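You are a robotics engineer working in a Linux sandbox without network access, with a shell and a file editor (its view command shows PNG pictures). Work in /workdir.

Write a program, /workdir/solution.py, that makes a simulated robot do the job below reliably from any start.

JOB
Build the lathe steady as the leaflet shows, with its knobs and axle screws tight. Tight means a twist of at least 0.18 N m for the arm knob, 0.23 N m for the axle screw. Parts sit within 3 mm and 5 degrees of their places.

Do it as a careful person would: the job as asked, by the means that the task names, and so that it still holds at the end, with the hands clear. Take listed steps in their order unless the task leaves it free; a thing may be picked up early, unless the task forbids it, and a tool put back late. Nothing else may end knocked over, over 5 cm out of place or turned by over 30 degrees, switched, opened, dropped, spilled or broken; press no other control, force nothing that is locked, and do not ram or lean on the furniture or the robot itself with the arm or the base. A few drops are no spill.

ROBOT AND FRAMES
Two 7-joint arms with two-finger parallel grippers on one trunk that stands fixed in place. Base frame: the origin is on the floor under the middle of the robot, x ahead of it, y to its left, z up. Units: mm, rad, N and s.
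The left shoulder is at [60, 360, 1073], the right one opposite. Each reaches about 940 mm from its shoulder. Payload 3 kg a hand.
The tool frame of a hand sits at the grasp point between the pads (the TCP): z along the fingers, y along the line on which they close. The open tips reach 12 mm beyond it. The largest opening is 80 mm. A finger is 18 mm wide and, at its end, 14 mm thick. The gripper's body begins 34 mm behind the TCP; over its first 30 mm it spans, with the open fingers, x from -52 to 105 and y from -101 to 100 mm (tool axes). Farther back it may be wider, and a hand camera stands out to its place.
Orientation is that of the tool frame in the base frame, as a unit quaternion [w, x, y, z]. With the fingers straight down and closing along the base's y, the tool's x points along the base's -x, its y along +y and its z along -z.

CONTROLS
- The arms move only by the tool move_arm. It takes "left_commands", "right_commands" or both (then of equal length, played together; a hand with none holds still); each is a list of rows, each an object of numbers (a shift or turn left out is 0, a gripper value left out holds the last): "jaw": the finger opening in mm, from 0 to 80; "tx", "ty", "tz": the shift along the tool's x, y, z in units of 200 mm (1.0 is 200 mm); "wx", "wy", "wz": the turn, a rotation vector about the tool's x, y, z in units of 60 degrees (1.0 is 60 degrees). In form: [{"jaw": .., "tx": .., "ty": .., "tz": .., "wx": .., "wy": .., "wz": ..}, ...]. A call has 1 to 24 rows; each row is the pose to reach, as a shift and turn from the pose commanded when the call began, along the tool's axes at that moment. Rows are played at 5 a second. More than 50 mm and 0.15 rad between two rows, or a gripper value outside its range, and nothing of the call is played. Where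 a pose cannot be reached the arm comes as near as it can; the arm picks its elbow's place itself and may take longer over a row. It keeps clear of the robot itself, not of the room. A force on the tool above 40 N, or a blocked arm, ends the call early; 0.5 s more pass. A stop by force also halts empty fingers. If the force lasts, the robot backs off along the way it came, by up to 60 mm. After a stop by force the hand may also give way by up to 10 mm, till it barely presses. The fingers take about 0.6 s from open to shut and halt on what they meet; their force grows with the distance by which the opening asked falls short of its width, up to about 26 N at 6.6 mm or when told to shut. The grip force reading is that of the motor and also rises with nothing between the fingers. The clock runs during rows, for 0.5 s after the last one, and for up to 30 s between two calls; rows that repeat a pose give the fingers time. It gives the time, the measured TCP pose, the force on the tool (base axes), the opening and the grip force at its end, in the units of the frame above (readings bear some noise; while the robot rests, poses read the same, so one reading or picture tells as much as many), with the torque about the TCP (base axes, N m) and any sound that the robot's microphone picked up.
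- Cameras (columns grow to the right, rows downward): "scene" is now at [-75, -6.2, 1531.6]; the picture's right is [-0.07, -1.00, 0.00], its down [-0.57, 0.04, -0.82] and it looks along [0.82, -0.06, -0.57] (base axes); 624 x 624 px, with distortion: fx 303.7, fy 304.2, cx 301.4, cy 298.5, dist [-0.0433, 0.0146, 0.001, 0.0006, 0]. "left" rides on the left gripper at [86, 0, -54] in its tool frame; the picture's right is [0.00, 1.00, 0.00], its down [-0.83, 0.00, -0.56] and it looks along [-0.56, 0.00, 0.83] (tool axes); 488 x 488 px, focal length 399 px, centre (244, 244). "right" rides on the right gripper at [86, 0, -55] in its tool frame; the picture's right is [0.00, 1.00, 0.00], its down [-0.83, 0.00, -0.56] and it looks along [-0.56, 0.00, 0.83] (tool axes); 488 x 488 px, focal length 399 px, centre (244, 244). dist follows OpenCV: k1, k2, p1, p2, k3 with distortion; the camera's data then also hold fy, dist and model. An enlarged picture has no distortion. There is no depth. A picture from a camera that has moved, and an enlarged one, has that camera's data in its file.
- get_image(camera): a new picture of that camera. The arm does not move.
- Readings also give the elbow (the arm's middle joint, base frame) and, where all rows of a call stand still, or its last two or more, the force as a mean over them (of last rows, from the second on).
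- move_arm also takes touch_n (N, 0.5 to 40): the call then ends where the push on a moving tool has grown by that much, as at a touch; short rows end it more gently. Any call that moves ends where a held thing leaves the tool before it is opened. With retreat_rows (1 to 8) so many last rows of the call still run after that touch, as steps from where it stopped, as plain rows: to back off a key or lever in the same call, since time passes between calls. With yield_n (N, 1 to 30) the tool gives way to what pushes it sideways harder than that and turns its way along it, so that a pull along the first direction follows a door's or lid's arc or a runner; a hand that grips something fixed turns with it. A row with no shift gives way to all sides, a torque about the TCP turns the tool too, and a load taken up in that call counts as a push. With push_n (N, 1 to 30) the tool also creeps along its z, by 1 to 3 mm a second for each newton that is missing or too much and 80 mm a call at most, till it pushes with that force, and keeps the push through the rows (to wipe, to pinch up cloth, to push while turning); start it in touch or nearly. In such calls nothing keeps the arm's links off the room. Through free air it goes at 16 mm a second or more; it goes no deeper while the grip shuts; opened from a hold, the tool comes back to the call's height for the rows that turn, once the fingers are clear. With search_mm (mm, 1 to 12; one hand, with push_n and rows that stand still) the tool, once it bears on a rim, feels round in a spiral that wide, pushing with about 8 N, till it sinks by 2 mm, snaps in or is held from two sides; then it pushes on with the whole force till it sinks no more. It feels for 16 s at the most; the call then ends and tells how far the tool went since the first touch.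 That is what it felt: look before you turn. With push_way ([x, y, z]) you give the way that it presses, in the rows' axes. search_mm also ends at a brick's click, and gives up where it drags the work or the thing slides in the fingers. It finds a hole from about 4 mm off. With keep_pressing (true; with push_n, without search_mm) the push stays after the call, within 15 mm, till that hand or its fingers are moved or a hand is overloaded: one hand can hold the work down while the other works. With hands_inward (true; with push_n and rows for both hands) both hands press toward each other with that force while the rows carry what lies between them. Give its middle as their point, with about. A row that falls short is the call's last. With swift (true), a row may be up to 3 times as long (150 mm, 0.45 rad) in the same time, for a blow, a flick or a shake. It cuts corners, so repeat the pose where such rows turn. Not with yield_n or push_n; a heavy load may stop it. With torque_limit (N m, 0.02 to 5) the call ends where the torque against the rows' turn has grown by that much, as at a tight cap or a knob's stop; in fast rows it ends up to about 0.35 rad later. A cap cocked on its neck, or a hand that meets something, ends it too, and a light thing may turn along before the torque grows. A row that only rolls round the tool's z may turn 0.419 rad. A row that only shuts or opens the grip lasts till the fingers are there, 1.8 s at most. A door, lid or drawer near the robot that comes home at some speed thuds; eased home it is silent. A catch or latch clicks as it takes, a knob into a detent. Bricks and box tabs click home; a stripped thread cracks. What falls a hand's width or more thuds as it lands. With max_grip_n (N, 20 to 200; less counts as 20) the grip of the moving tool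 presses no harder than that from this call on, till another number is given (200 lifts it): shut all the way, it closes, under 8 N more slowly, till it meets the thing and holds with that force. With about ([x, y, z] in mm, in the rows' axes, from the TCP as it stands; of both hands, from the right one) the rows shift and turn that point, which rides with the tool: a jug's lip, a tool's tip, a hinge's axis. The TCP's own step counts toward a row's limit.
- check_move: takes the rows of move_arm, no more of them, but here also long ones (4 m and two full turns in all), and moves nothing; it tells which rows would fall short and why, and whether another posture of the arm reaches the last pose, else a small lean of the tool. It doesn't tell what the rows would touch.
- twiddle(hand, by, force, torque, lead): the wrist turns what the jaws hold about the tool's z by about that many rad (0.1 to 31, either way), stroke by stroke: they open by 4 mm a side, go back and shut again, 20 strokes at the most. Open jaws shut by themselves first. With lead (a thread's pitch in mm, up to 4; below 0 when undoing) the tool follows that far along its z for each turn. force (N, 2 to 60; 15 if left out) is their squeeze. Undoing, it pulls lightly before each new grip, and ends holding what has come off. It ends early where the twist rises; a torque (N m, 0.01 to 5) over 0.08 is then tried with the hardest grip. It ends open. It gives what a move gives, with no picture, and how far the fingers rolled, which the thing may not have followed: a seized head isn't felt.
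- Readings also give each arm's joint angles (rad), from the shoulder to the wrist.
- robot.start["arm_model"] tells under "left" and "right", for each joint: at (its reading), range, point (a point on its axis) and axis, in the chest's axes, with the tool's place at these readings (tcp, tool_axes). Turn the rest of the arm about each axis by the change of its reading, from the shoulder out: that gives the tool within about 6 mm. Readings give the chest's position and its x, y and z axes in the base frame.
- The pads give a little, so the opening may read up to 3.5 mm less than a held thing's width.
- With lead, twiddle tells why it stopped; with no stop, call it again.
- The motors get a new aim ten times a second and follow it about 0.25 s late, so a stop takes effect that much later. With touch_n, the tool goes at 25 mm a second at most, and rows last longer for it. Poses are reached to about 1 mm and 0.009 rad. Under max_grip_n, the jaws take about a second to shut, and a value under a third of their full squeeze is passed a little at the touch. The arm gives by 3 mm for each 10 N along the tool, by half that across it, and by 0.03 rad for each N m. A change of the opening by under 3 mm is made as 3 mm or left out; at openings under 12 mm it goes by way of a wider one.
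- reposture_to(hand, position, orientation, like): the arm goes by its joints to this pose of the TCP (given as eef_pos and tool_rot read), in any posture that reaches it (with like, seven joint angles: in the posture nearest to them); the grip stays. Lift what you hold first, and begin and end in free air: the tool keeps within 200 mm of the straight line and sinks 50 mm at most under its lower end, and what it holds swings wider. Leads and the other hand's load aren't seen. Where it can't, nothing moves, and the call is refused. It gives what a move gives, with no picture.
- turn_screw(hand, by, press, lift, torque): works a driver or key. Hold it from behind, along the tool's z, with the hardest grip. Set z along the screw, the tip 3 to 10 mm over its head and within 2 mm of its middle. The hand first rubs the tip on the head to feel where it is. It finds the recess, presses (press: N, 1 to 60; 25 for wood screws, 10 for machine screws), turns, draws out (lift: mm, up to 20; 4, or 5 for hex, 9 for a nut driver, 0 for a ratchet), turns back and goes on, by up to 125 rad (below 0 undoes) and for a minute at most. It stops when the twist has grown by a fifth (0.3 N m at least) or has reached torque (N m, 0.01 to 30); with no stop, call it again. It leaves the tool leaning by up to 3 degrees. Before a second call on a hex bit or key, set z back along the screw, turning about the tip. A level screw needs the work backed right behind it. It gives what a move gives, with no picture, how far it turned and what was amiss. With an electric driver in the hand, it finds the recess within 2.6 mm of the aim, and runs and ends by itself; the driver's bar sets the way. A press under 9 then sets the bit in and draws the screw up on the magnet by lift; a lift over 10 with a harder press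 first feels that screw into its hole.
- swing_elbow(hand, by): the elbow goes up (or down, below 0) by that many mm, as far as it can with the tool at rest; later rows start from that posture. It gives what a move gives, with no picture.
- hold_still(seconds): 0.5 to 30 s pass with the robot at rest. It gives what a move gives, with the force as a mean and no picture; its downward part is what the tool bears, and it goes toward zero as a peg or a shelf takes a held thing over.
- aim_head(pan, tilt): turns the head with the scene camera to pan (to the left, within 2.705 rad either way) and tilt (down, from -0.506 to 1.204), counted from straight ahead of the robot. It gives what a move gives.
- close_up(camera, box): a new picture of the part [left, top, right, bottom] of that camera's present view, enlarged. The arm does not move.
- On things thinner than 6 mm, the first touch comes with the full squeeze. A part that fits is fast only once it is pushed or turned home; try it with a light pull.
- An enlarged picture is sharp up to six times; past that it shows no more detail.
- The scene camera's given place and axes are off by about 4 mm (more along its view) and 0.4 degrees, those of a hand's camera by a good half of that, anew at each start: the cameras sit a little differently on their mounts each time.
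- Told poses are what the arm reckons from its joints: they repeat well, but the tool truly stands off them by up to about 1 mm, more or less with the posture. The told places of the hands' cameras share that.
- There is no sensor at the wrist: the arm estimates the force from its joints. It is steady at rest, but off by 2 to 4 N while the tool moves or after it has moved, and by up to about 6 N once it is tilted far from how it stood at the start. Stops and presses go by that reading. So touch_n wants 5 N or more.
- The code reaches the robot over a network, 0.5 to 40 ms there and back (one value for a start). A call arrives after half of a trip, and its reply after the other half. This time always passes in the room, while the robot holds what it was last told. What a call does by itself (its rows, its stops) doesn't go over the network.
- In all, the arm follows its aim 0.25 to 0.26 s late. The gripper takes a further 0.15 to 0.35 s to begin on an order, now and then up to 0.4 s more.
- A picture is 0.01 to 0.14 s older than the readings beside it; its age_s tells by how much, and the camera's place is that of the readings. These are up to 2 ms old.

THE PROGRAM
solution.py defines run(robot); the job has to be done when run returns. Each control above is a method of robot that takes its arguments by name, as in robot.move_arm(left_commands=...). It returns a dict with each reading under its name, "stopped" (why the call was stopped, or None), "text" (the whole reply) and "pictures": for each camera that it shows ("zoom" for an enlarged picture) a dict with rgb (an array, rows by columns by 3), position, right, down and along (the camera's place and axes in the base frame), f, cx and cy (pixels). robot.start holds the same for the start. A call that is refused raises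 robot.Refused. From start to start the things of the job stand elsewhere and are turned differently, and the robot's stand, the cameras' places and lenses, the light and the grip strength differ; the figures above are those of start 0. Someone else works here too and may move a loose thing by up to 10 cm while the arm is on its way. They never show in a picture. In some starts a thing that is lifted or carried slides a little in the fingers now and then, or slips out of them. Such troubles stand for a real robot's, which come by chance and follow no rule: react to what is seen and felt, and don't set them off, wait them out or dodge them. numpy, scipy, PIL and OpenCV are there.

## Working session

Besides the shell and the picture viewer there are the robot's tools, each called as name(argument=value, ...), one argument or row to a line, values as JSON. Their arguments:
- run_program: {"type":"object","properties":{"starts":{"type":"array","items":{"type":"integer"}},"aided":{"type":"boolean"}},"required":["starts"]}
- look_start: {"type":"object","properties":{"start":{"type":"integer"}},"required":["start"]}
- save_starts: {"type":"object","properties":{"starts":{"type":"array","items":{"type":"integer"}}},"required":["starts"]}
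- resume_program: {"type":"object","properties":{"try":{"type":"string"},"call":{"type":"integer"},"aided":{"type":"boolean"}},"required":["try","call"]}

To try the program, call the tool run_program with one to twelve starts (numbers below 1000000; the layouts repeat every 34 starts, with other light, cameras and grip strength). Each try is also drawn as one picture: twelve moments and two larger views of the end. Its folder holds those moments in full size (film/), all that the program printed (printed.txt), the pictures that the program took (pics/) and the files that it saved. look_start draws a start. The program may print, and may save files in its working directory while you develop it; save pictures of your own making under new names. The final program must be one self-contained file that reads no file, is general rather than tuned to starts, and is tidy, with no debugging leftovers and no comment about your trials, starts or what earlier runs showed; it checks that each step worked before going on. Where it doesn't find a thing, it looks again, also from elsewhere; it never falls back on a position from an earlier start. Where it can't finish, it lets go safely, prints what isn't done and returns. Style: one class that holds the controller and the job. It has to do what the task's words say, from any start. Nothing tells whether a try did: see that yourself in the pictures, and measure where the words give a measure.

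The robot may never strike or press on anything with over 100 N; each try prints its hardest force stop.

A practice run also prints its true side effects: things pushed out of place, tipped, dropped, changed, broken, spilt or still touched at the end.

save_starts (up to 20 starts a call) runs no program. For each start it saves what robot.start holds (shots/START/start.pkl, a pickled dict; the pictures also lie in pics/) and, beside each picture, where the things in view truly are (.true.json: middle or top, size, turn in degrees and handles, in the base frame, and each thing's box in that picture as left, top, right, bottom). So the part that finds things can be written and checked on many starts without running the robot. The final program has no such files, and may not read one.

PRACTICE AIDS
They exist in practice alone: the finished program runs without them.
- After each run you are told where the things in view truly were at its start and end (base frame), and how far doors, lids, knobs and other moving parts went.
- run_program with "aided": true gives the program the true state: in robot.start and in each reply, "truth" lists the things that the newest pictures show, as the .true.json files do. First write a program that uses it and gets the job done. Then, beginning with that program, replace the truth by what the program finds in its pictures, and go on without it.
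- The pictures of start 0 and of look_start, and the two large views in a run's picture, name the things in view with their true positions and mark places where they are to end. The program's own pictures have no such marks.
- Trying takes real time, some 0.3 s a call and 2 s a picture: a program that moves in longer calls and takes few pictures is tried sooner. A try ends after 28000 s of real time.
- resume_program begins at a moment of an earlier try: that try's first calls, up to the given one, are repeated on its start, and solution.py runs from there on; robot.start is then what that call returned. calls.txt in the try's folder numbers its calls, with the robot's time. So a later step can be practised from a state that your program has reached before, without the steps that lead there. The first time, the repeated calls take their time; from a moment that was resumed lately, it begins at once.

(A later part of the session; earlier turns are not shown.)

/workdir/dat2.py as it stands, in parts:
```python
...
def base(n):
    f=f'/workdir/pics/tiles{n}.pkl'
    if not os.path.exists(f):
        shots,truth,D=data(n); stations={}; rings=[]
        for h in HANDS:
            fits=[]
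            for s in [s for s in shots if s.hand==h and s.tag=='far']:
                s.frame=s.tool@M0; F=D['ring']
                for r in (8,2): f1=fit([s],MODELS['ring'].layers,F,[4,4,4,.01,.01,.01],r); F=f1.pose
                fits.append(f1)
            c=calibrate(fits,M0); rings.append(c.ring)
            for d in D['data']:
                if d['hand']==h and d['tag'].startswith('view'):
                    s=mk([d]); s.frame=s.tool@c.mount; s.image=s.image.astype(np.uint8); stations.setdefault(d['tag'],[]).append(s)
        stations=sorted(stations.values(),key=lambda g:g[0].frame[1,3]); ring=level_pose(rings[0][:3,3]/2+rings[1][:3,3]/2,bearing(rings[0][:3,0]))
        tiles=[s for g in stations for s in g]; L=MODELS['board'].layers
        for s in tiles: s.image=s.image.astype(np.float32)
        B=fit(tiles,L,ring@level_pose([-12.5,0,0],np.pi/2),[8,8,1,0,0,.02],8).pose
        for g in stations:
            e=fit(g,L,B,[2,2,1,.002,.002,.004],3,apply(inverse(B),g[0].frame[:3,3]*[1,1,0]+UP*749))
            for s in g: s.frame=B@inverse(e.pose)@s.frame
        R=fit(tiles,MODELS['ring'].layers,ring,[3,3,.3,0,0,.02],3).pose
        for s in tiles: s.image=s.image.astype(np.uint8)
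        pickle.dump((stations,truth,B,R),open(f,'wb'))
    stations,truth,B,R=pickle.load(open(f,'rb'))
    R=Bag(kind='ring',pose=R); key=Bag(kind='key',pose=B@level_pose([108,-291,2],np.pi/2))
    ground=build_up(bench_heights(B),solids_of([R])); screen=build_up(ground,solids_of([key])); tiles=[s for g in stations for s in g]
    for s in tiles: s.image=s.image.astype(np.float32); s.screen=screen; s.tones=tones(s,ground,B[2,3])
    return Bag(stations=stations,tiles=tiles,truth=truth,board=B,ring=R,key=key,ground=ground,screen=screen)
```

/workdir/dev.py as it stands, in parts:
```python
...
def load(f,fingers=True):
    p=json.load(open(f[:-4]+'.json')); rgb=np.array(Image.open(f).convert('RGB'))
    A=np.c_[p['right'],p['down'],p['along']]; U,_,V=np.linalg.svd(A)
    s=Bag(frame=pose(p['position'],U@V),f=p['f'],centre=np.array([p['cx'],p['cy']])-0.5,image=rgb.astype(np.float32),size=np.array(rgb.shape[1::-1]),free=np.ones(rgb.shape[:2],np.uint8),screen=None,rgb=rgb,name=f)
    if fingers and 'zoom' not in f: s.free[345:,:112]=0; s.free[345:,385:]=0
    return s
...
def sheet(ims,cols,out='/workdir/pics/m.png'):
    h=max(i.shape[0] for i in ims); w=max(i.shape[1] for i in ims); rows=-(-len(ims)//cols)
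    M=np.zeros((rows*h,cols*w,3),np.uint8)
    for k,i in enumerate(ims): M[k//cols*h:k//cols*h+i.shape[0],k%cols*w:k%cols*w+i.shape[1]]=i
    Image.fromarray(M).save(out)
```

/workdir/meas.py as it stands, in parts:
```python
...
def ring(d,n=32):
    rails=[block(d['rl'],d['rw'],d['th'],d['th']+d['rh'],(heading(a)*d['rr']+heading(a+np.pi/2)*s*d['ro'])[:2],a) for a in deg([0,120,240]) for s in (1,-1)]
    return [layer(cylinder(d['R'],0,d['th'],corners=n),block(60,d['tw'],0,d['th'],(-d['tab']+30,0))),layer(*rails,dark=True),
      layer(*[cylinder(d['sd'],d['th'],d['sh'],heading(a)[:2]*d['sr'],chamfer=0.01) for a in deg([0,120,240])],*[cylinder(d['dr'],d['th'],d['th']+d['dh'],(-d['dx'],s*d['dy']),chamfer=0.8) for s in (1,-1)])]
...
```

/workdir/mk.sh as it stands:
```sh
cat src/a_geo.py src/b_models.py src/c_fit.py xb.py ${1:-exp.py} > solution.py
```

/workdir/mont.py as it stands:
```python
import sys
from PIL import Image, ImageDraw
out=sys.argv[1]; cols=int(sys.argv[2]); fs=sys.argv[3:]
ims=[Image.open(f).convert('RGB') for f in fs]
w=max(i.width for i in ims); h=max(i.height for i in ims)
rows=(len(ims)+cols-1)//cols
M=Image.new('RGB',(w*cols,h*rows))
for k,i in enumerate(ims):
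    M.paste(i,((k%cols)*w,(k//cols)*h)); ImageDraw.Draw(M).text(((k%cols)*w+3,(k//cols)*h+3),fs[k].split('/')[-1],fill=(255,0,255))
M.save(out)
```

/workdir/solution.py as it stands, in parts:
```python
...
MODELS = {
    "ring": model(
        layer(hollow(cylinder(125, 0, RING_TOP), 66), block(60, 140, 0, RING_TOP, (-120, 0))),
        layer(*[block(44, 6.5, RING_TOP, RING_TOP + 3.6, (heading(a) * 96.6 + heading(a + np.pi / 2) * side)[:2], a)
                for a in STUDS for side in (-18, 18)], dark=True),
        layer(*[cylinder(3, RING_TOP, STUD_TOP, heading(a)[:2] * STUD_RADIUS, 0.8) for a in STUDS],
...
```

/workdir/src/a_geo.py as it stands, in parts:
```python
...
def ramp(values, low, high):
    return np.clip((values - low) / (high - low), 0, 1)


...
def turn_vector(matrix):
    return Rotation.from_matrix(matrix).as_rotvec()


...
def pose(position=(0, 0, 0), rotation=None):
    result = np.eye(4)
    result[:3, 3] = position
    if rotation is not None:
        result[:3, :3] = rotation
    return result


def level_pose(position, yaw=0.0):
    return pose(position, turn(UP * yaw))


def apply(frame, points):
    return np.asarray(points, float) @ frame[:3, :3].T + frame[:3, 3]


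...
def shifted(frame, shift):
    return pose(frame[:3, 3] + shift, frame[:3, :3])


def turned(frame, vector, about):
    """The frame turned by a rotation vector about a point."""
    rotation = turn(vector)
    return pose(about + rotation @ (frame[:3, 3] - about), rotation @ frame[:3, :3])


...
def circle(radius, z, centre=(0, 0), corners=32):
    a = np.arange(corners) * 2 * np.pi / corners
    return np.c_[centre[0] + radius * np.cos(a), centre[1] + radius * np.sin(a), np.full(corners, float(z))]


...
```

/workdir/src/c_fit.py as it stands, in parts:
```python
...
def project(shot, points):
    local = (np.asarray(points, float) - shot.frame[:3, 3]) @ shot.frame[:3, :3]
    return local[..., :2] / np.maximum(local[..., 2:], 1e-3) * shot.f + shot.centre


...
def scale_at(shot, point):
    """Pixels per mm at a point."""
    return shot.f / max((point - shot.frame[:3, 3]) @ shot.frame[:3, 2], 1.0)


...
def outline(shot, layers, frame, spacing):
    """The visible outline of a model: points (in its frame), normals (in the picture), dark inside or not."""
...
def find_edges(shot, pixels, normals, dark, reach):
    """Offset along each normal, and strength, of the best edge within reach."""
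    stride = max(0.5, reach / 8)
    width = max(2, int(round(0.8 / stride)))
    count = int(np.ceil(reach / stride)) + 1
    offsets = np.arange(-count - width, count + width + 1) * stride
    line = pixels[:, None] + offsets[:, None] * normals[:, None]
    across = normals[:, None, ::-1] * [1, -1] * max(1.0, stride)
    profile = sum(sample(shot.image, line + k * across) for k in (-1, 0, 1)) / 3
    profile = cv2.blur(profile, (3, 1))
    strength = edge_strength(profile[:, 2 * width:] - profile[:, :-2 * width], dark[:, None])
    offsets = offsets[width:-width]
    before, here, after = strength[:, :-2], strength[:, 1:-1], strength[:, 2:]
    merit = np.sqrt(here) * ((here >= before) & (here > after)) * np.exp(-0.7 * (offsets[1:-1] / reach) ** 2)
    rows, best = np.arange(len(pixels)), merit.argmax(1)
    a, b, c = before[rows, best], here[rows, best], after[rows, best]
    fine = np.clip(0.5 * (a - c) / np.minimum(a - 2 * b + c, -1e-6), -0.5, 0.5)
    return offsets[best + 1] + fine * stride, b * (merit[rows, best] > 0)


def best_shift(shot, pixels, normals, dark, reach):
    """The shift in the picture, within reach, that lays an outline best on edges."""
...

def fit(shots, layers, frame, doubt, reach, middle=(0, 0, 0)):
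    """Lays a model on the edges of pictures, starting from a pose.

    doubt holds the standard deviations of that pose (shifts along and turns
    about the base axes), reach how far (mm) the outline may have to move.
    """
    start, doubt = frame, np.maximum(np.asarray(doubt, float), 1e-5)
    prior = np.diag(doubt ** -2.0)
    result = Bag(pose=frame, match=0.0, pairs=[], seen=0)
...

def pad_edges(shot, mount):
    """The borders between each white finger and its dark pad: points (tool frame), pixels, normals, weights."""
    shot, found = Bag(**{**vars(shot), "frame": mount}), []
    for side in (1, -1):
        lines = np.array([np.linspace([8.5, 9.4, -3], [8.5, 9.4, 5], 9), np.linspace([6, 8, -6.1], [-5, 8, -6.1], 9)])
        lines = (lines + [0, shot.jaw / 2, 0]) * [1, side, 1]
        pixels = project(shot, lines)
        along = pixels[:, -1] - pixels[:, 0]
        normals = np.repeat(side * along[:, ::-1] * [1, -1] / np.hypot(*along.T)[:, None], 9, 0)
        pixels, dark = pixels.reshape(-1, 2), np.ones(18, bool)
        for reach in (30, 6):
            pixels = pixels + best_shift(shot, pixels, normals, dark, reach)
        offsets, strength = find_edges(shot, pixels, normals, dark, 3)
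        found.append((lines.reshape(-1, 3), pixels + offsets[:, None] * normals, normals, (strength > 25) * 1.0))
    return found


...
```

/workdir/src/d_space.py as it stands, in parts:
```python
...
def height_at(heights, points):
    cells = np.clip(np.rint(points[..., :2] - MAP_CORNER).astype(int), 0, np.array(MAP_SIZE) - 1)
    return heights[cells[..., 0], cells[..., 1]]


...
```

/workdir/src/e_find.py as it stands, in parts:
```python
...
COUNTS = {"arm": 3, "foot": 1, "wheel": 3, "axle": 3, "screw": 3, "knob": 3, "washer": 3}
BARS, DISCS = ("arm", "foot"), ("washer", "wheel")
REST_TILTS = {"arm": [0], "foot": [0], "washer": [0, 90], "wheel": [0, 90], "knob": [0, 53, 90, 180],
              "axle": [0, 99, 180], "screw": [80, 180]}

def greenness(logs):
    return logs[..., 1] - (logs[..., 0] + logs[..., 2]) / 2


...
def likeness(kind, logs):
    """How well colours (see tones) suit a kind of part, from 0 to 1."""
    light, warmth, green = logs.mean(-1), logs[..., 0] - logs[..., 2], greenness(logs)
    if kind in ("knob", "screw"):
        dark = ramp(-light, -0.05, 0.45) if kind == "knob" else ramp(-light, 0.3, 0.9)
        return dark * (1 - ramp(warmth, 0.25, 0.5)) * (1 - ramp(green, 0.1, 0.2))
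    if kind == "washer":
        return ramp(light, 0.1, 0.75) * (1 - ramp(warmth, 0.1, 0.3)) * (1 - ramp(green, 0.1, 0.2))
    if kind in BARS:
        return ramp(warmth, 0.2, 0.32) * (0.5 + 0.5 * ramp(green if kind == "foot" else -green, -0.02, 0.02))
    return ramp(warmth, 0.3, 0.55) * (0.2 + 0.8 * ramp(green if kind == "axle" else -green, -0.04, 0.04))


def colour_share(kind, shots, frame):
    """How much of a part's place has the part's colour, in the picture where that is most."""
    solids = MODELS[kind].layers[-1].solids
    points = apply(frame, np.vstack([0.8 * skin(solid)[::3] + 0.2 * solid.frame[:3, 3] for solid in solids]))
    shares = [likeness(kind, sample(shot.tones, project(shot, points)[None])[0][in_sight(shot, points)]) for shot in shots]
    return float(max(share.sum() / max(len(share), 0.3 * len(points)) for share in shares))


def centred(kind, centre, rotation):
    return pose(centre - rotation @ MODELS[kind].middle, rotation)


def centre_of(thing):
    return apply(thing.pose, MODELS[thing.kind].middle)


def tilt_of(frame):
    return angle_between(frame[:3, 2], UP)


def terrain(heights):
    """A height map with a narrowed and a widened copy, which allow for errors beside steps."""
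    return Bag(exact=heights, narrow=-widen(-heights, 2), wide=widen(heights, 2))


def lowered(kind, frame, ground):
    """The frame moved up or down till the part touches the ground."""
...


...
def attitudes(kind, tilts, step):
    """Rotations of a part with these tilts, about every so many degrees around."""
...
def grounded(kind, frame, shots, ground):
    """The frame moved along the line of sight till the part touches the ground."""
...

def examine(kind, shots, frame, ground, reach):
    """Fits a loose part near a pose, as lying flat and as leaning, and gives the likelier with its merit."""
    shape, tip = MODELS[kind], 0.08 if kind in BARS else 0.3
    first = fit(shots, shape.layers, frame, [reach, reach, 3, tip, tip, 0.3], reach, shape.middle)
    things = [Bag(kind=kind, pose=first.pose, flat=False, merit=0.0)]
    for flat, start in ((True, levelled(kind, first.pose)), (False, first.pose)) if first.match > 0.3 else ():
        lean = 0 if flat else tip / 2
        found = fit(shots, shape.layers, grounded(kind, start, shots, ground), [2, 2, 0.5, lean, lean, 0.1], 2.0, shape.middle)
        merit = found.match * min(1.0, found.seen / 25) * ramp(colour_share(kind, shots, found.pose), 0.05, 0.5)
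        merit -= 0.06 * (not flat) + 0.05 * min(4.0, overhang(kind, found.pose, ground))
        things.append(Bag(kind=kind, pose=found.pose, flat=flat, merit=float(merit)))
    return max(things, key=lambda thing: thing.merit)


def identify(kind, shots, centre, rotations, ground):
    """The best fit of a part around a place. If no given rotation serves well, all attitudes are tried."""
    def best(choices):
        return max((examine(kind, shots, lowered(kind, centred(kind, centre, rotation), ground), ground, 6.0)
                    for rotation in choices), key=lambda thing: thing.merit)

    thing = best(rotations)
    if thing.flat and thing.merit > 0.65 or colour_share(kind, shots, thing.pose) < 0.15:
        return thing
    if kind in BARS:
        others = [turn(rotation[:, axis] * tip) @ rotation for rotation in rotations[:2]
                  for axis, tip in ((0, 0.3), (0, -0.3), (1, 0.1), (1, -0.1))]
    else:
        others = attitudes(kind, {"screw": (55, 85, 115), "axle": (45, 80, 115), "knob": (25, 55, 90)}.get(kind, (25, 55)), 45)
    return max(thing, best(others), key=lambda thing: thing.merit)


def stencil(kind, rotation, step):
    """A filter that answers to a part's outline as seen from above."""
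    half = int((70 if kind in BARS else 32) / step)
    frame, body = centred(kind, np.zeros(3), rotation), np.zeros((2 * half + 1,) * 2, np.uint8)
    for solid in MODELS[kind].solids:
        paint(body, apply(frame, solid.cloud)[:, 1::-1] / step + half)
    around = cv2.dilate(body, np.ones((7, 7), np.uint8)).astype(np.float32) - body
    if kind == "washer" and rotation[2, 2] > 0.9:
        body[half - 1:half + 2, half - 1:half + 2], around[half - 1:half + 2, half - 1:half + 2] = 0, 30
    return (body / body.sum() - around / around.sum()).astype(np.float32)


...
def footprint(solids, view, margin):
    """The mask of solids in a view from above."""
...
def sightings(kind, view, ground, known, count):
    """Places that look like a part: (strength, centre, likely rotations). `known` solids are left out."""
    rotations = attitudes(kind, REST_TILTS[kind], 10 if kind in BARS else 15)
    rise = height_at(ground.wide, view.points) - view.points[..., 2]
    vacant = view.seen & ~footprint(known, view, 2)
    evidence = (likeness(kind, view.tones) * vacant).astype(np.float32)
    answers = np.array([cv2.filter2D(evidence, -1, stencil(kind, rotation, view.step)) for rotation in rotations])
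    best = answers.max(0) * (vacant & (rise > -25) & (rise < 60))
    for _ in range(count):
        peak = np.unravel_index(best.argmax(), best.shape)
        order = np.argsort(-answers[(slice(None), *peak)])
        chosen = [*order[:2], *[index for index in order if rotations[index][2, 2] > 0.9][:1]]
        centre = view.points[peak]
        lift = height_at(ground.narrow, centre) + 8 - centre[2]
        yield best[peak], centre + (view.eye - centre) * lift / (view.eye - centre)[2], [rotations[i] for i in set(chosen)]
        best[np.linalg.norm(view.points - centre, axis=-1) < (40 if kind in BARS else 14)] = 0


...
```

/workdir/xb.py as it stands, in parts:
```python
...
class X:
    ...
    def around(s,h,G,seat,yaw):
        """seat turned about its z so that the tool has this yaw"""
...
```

View /workdir/pics/m.png

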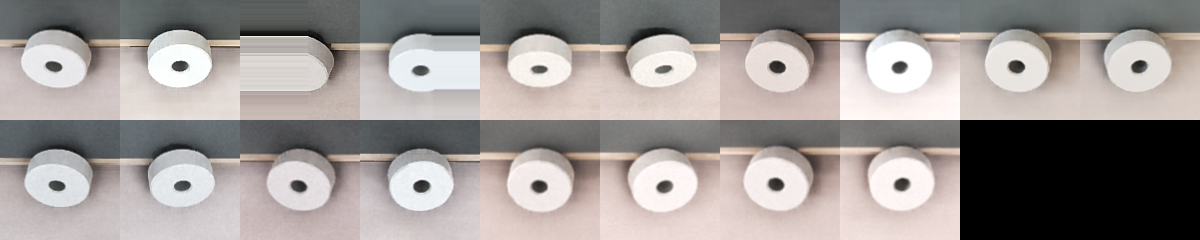

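```bash
cd /workdir && python3 - <<'EOF'
s=open('src/c_fit.py').read()
a=s.index('def fit('); b=s.index('def pad_edges')
s=s[:a]+'''def fit(shots, layers, frame, doubt, reach, middle=(0, 0, 0), slack=0.0):
    """Lays a model on the edges of pictures, starting from a pose.

    doubt holds the standard deviations of that pose (shifts along and turns
    about the base axes), reach how far (mm) the outline may have to move, and
    slack how far (mm) each picture may be off against the others.
    """
    start, nudges = frame, np.zeros((len(shots), 2))
    prior = np.diag(np.maximum(np.r_[doubt, np.full(nudges.size, slack)], 1e-5) ** -2.0)
    result = Bag(pose=frame, match=0.0, pairs=[], seen=0)
    for stage, share in enumerate((1.0, 0.45, 0.45, 0.25, 0.12, 0.0, 0.0)):
        centre = apply(frame, middle)
        rows, misses, weights, widths, hits, result.pairs = [], [], [], [], [], []
        for index, shot in enumerate(shots):
            scale = scale_at(shot, centre)
            points, normals, dark = outline(shot, layers, frame, max(3.0, 0.8 * scale))
            if len(points) < 8:
                continue
            world = apply(frame, points)
            pixels = project(shot, world) + nudges[index] * scale
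            span = max(2.0, 0.35 * scale, share * reach * scale)
            if stage == 0:
                offsets = normals @ best_shift(shot, pixels, normals, dark, span)
                strength = np.full(len(points), 30.0)
            else:
                offsets, strength = find_edges(shot, pixels, normals, dark, span)
            depth = (world - shot.frame[:3, 3]) @ shot.frame[:3, 2]
            slope = np.c_[normals * shot.f, -((pixels - shot.centre) * normals).sum(1)] / depth[:, None]
            slope = slope @ shot.frame[:3, :3].T
            own = np.kron(np.eye(len(shots))[index], normals * scale)
            noise = max(0.5, 0.12 * scale, 0.3 * span if stage else 0) * np.sqrt(max(1, len(points) / 40))
            sure = strength ** 2 / (strength ** 2 + 8 ** 2)
            rows.append(np.c_[slope, np.cross(world - centre, slope) * (stage > 0), own] / noise)
            misses.append(offsets / noise)
            weights.append(sure)
            widths.append(np.full(len(points), (0.4 if stage else 9) * span / noise))
            hits.append(sure * (np.abs(offsets) < max(1.2, 0.3 * scale)))
            result.pairs.append((shot, points, pixels + offsets[:, None] * normals, normals, sure))
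        if not rows:
            return Bag(pose=start, match=0.0, pairs=[], seen=0)
        rows, misses, weights, widths, hits = map(np.concatenate, (rows, misses, weights, widths, hits))
        gone = np.r_[centre - apply(start, middle), turn_vector(frame[:3, :3] @ start[:3, :3].T), nudges.ravel()]
        step = np.zeros(len(gone))
        for _ in range(4):
            weight = weights / (1 + ((misses - rows @ step) / widths) ** 2) ** 2
            step = np.linalg.solve(rows.T @ (rows * weight[:, None]) + prior, rows.T @ (weight * misses) - prior @ gone)
        frame, nudges = shifted(turned(frame, step[3:6], centre), step[:3]), nudges + step[6:].reshape(-1, 2)
        result.pose, result.match, result.seen = frame, float(hits.mean()), len(hits)
    return result


'''+s[b:]
open('src/c_fit.py','w').write(s)
s=open('src/e_find.py').read()
a=s.index('    light, warmth, green = '); b=s.index('def colour_share')
s=s[:a]+'''    light, warmth, green = logs.mean(-1), logs[..., 0] - logs[..., 2], greenness(logs)
    if kind in ("knob", "screw"):
        dark = ramp(-light - 5 * green, 0.1, 0.7) if kind == "knob" else ramp(-light, 0.5, 1.5)
        return dark * (1 - ramp(warmth, 0.25, 0.5)) * (1 - ramp(green, 0.1, 0.2))
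    if kind == "washer":
        return ramp(light - 2.5 * warmth, 0.25, 0.75) * (1 - ramp(green, 0.1, 0.2))
    if kind in BARS:
        return ramp(warmth, 0.2, 0.32) * (0.5 + 0.5 * ramp((green - 0.03 * warmth) * (1 if kind == "foot" else -1), -0.02, 0.02))
    return ramp(warmth, 0.3, 0.55) * (0.2 + 0.8 * ramp((green - 0.13 * warmth) * (1 if kind == "axle" else -1), -0.03, 0.03))


'''+s[b:]
s=s.replace('''    first = fit(shots, shape.layers, frame, [reach, reach, 3, tip, tip, 0.3], reach, shape.middle)
''','''    first = fit(shots, shape.layers, frame, [reach, reach, 2, tip, tip, 0.3], reach, shape.middle, SLACK)
''').replace('''        lean = 0 if flat else tip / 2
        found = fit(shots, shape.layers, grounded(kind, start, shots, ground), [2, 2, 0.5, lean, lean, 0.1], 2.0, shape.middle)
''','''        doubt = [2, 2, 0.05, 0, 0, 0.1] if flat else [2, 2, 0.3, tip / 2, tip / 2, 0.1]
        found = fit(shots, shape.layers, grounded(kind, start, shots, ground), doubt, 2.5, shape.middle, SLACK)
''').replace('''BARS, DISCS =''','''SLACK = 0.6
BARS, DISCS =''').replace('''    if kind == "washer" and rotation[2, 2] > 0.9:
        body[half - 1:half + 2, half - 1:half + 2], around[half - 1:half + 2, half - 1:half + 2] = 0, 30
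''','''    if kind in DISCS and rotation[2, 2] > 0.9:
        cv2.circle(body, (half, half), int((3 if kind == "washer" else 10) / step), 0, -1)
''').replace('''    vacant = view.seen & ~footprint(known, view, 2)
''','''    vacant = view.seen & ~footprint(known, view, 2) & (rise > -25)
''').replace('''(vacant & (rise > -25) & (rise < 60))''','''(vacant & (rise < 60))''')
open('src/e_find.py','w').write(s)
s=open('dat2.py').read()
a=s.index("        B=fit(tiles,L"); b=s.index("        for s in tiles: s.image=s.image.astype(np.uint8)")
s=s[:a]+"        B=fit(tiles,L,ring@level_pose([-12.5,0,0],np.pi/2),[8,8,0,0,0,.02],8,slack=SLACK).pose; R=ring\n"+s[b:]
open('dat2.py','w').write(s)
EOF
rm pics/tiles*.pkl; cat > par.sh <<'EOF'
#!/bin/bash
# run det.py in two halves
python3 det.py 11 12 13 14 > /tmp/a.txt 2>&1 & 
sleep 1; sed 's#sheet(ims,15)#sheet(ims,15,"/workdir/pics/m2.png")#' det.py > /tmp/det2.py; python3 /tmp/det2.py 15 16 17 4 > /tmp/b.txt 2>&1; wait
cat /tmp/a.txt /tmp/b.txt; python3 mont.py pics/m.png 1 pics/m.png pics/m2.png
EOF
chmod +x par.sh; export OMP_NUM_THREADS=1 OPENBLAS_NUM_THREADS=1; time ./par.sh
```

```text
--- 11 18 {'arm': 2.2, 'foot': 0.9, 'wheel': 1.2, 'axle': 2.6, 'screw': 10.9, 'knob': 8.7, 'washer': 3.0}
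   screw MISSING
--- 12 19 {'arm': 1.9, 'foot': 0.6, 'wheel': 0.8, 'axle': 0.9, 'screw': 0.8, 'knob': 8.6, 'washer': 0.7}
   foot 0.74 [e4.8 tilt 0+0 flat1 [813. 271. 764.]] 
--- 13 19 {'arm': 0.8, 'foot': 0.6, 'wheel': 0.8, 'axle': 0.8, 'screw': 3.1, 'knob': 1.9, 'washer': 1.6}
   screw 0.80 [e2.7 tilt 96+2 flat0 [ 592. -391.  751.]] 0.53 [e16.9 tilt 96+84 flat1 [ 581. -380.  760.]] 
--- 14 19 {'arm': 1.8, 'foot': 1.0, 'wheel': 0.8, 'axle': 0.9, 'screw': 0.8, 'knob': 1.8, 'washer': 1.4}
   foot 0.63 [e13.8 tilt 0+0 flat1 [811. 160. 764.]] 
--- 15 19 {'arm': 2.1, 'foot': 0.9, 'wheel': 2.2, 'axle': 1.4, 'screw': 2.6, 'knob': 4.0, 'washer': 1.9}
--- 16 19 {'arm': 1.4, 'foot': 0.9, 'wheel': 2.2, 'axle': 1.2, 'screw': 1.9, 'knob': 5.2, 'washer': 1.3}
--- 17 19 {'arm': 0.9, 'foot': 0.6, 'wheel': 0.8, 'axle': 0.9, 'screw': 1.4, 'knob': 1.9, 'washer': 1.7}
   axle 0.74 [e0.7 tilt 0+180 flat1 [ 667. -527.  755.]] 
--- 4 19 {'arm': 0.9, 'foot': 1.0, 'wheel': 0.8, 'axle': 0.9, 'screw': 1.3, 'knob': 3.2, 'washer': 1.8}
real	1m7.910s
user	1m58.333s
sys	0m1.174s
```

View /workdir/pics/m.png

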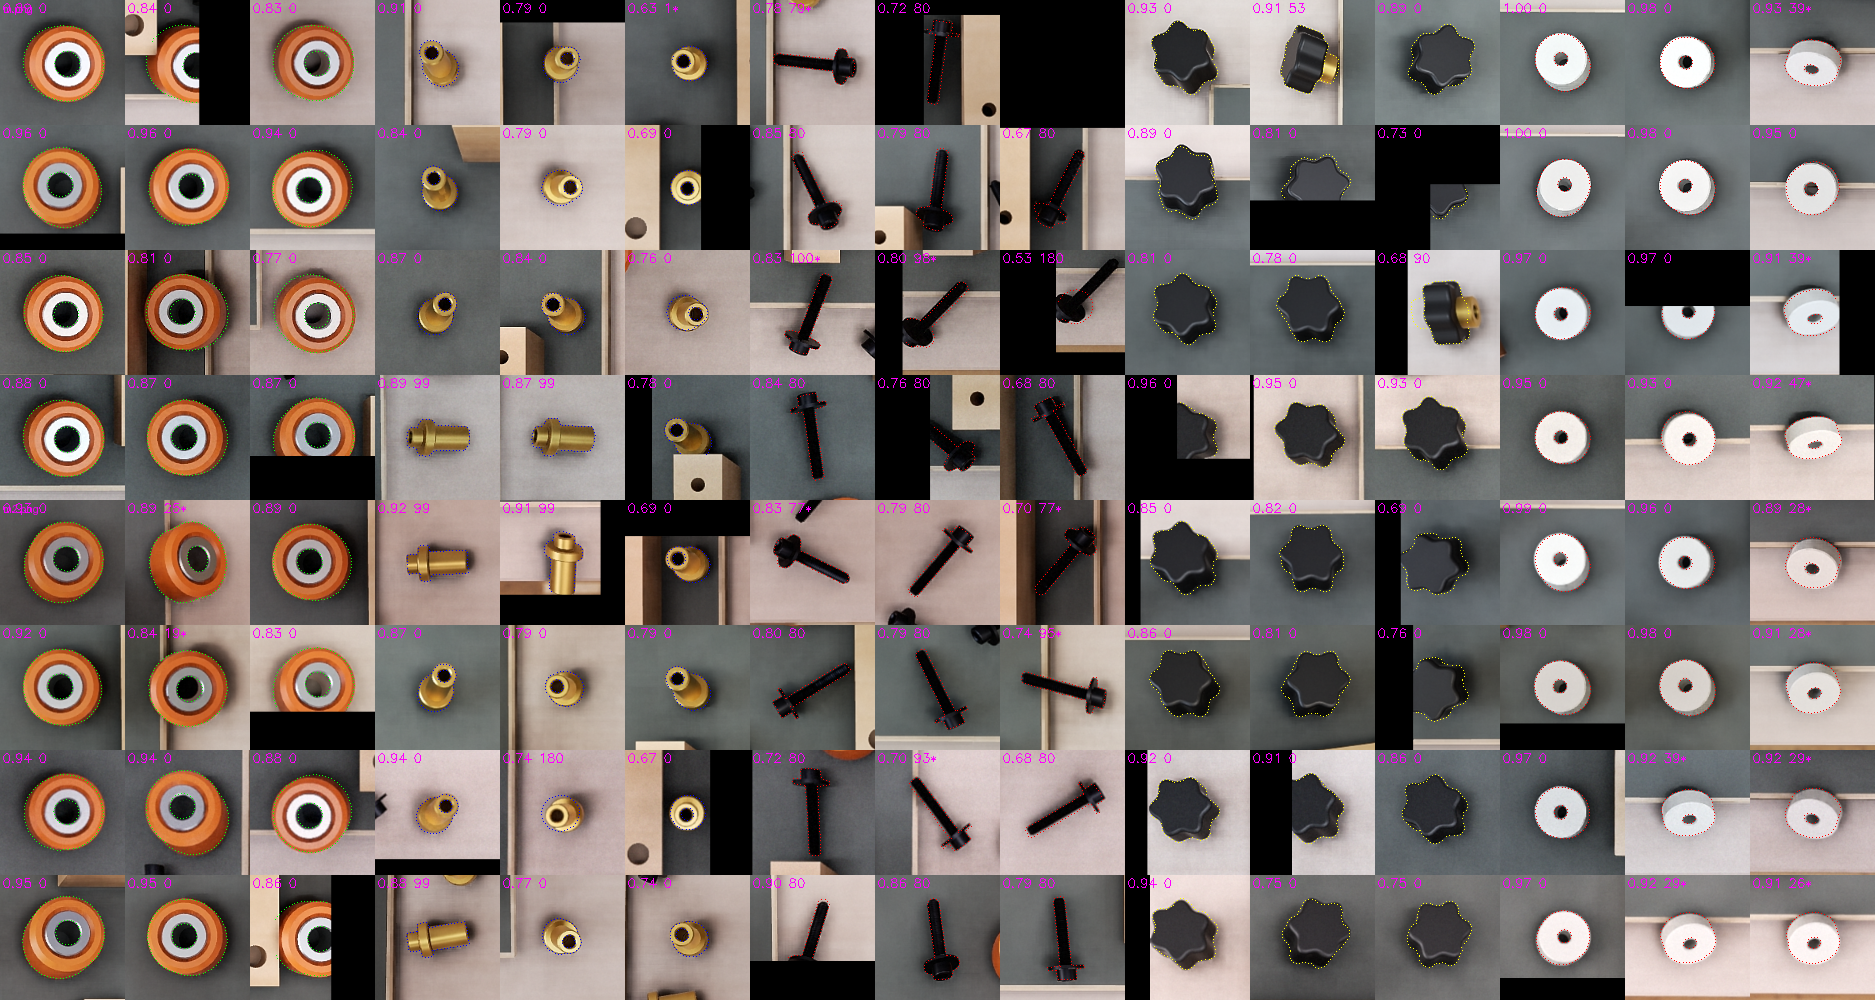

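```bash
cd /workdir && python3 - <<'EOF'
s=open('src/c_fit.py').read()
s=s.replace('''    return offsets[best + 1] + fine * stride, b * (merit[rows, best] > 0)
''','''    gloom = 1 + 30 / (10 + profile.mean((1, 2)))
    return offsets[best + 1] + fine * stride, b * gloom * (merit[rows, best] > 0)
''')
open('src/c_fit.py','w').write(s)
s=open('src/e_find.py').read()
s=s.replace('"axle": [0, 99, 180], "screw": [80, 180]}','"axle": [0, 99], "screw": [80]}').replace('ramp(-light, 0.5, 1.5)','ramp(-light, 0.3, 2.0)')
s=s.replace("lift = height_at(ground.narrow, centre) + 8 - centre[2]","lift = height_at(ground.narrow, centre) + (6 if kind == \"screw\" else MODELS[kind].middle[2]) - centre[2]")
s=s.replace("ground), ground, 6.0)","ground), ground, 11 if kind in BARS else 6)")
open('src/e_find.py','w').write(s)
EOF
export OMP_NUM_THREADS=1 OPENBLAS_NUM_THREADS=1; time ./par.sh; python3 - <<'EOF'
exec(open('/workdir/dev.py').read())
import pickle
for n in (11,12,13,14,15,16,17,4):
    S=pickle.load(open(f'/workdir/pics/scene{n}.pkl','rb')); print(n,' '.join('%s:%.2f/%d%s'%(t.kind[0],t.merit,np.degrees(tilt_of(t.pose)),'' if t.flat else '*') for t in S.things if t.kind in BARS or t.merit<.7))
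EOF
grep -A1 -E "slotted arm|steady foot" all_truth.txt | grep -E "slotted|foot" | grep -v "tilt 0" | head -30
```

```text
--- 11 19 {'arm': 1.4, 'foot': 0.6, 'wheel': 0.8, 'axle': 0.8, 'screw': 7.8, 'knob': 6.2, 'washer': 2.9}
   screw 0.74 [e13.5 tilt 79+1 flat1 [ 744. -431.  756.]] 
--- 12 19 {'arm': 1.9, 'foot': 0.6, 'wheel': 0.8, 'axle': 0.9, 'screw': 0.8, 'knob': 9.8, 'washer': 0.8}
--- 13 19 {'arm': 0.8, 'foot': 0.6, 'wheel': 0.8, 'axle': 0.8, 'screw': 2.5, 'knob': 2.0, 'washer': 1.7}
   screw 0.82 [e2.6 tilt 96+2 flat0 [ 592. -391.  750.]] 
--- 14 19 {'arm': 2.0, 'foot': 1.2, 'wheel': 0.9, 'axle': 0.9, 'screw': 0.9, 'knob': 2.0, 'washer': 1.3}
   foot 0.65 [e23.8 tilt 0+0 flat1 [809. 150. 764.]] 
--- 15 19 {'arm': 1.4, 'foot': 0.6, 'wheel': 1.5, 'axle': 1.0, 'screw': 1.3, 'knob': 2.8, 'washer': 1.2}
--- 16 19 {'arm': 0.9, 'foot': 0.6, 'wheel': 1.4, 'axle': 0.7, 'screw': 1.3, 'knob': 5.1, 'washer': 1.3}
--- 17 19 {'arm': 0.9, 'foot': 0.6, 'wheel': 0.8, 'axle': 0.8, 'screw': 1.4, 'knob': 1.9, 'washer': 1.9}
--- 4 19 {'arm': 1.0, 'foot': 0.6, 'wheel': 0.8, 'axle': 0.9, 'screw': 0.8, 'knob': 3.3, 'washer': 1.8}
11 a:1.00/0 a:0.98/0 a:0.93/1* f:0.96/0 a:0.66/0
12 a:1.00/0 a:0.94/3* a:0.89/6* f:0.99/0 a:0.69/0
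13 a:0.99/0 a:0.96/0 a:0.79/0 f:0.98/0 k:0.69/90
14 a:0.98/0 a:0.91/3* a:0.75/8* f:0.65/0
15 a:0.99/0 a:0.94/0 a:0.84/7* f:0.97/0
16 a:0.99/0 a:0.98/0 a:0.97/0 f:0.97/0
17 a:0.99/0 a:0.97/0 a:0.70/0 f:0.97/0 a:0.66/0 s:0.69/79 s:0.68/93*
4 a:0.99/0 a:0.97/0 a:0.95/0 f:0.98/0
   slotted arm [629.0, 373.0, 752.0] yaw 88.0 tilt 6 [740.0, 765.0] 
   slotted arm [830.0, 388.0, 751.0] yaw 27.0 tilt 7 [740.0, 761.0] 
   slotted arm [626.0, 357.0, 754.0] yaw 79.0 tilt 8 [740.0, 768.0] 
   slotted arm [601.0, 367.0, 753.0] yaw 111.0 tilt 7 [740.0, 766.0] 
real	0m56.802s
user	1m36.200s
sys	0m0.474s
```

```bash
cd /workdir && python3 - <<'EOF'
s=open('src/e_find.py').read()
a=s.index('def identify('); b=s.index('def stencil(')
s=s[:a]+'''def identify(kind, shots, centre, rotations, ground):
    """The best fit of a part around a place. If no given rotation serves well, other attitudes are tried."""
    def best(frames, *rivals):
        fits = [examine(kind, shots, lowered(kind, frame, ground), ground, 10 if kind in BARS else 6) for frame in frames]
        return max([*rivals, *fits], key=lambda thing: thing.merit)

    thing = best([centred(kind, centre, rotation) for rotation in rotations])
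    if kind in (*BARS, "screw") and 0.2 < thing.merit < 0.9:
        length = thing.pose[:3, 2] * 8 if kind == "screw" else thing.pose[:3, 0] * 14
        thing = best([shifted(thing.pose, length * steps) for steps in (-2, -1, 1, 2)], thing)
    if thing.flat and thing.merit > (0.85 if kind in BARS else 0.68) or colour_share(kind, shots, thing.pose) < 0.15:
        return thing
    if kind in BARS:
        return best([turned(thing.pose, thing.pose[:3, axis] * tip, centre_of(thing))
                     for axis, tip in ((0, 0.3), (0, -0.3), (1, 0.1), (1, -0.1))], thing)
    tilts = {"screw": (55, 85, 115), "axle": (45, 80, 115), "knob": (25, 55, 90)}.get(kind, (25, 55))
    return best([centred(kind, centre, rotation) for rotation in attitudes(kind, tilts, 45)], thing)


'''+s[b:]
open('src/e_find.py','w').write(s)
EOF
export OMP_NUM_THREADS=1 OPENBLAS_NUM_THREADS=1; time ./par.sh
```

```text
--- 11 19 {'arm': 1.1, 'foot': 0.6, 'wheel': 0.8, 'axle': 1.6, 'screw': 8.6, 'knob': 6.2, 'washer': 3.0}
   screw 0.47 [e10.0 tilt 79+1 flat1 [ 655. -433.  756.]] 
--- 12 19 {'arm': 1.6, 'foot': 0.6, 'wheel': 0.8, 'axle': 0.8, 'screw': 1.2, 'knob': 9.2, 'washer': 0.7}
   arm 0.89 [e3.1 tilt 7-1 flat0 [830. 388. 748.]] 
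--- 13 19 {'arm': 1.2, 'foot': 0.6, 'wheel': 0.8, 'axle': 0.8, 'screw': 3.2, 'knob': 2.0, 'washer': 1.6}
   screw 0.82 [e2.6 tilt 96+2 flat0 [ 592. -391.  750.]] 
--- 14 19 {'arm': 1.6, 'foot': 0.7, 'wheel': 0.8, 'axle': 0.9, 'screw': 1.5, 'knob': 1.9, 'washer': 1.3}
--- 15 19 {'arm': 1.3, 'foot': 0.6, 'wheel': 1.4, 'axle': 0.9, 'screw': 1.8, 'knob': 2.7, 'washer': 1.2}
--- 16 19 {'arm': 0.8, 'foot': 0.5, 'wheel': 1.4, 'axle': 0.7, 'screw': 1.8, 'knob': 5.3, 'washer': 1.3}
--- 17 19 {'arm': 1.3, 'foot': 0.6, 'wheel': 0.7, 'axle': 1.6, 'screw': 1.8, 'knob': 1.8, 'washer': 1.8}
--- 4 19 {'arm': 0.9, 'foot': 0.6, 'wheel': 0.8, 'axle': 0.8, 'screw': 1.2, 'knob': 3.3, 'washer': 1.9}
real	0m57.919s
user	1m39.359s
sys	0m0.487s
```

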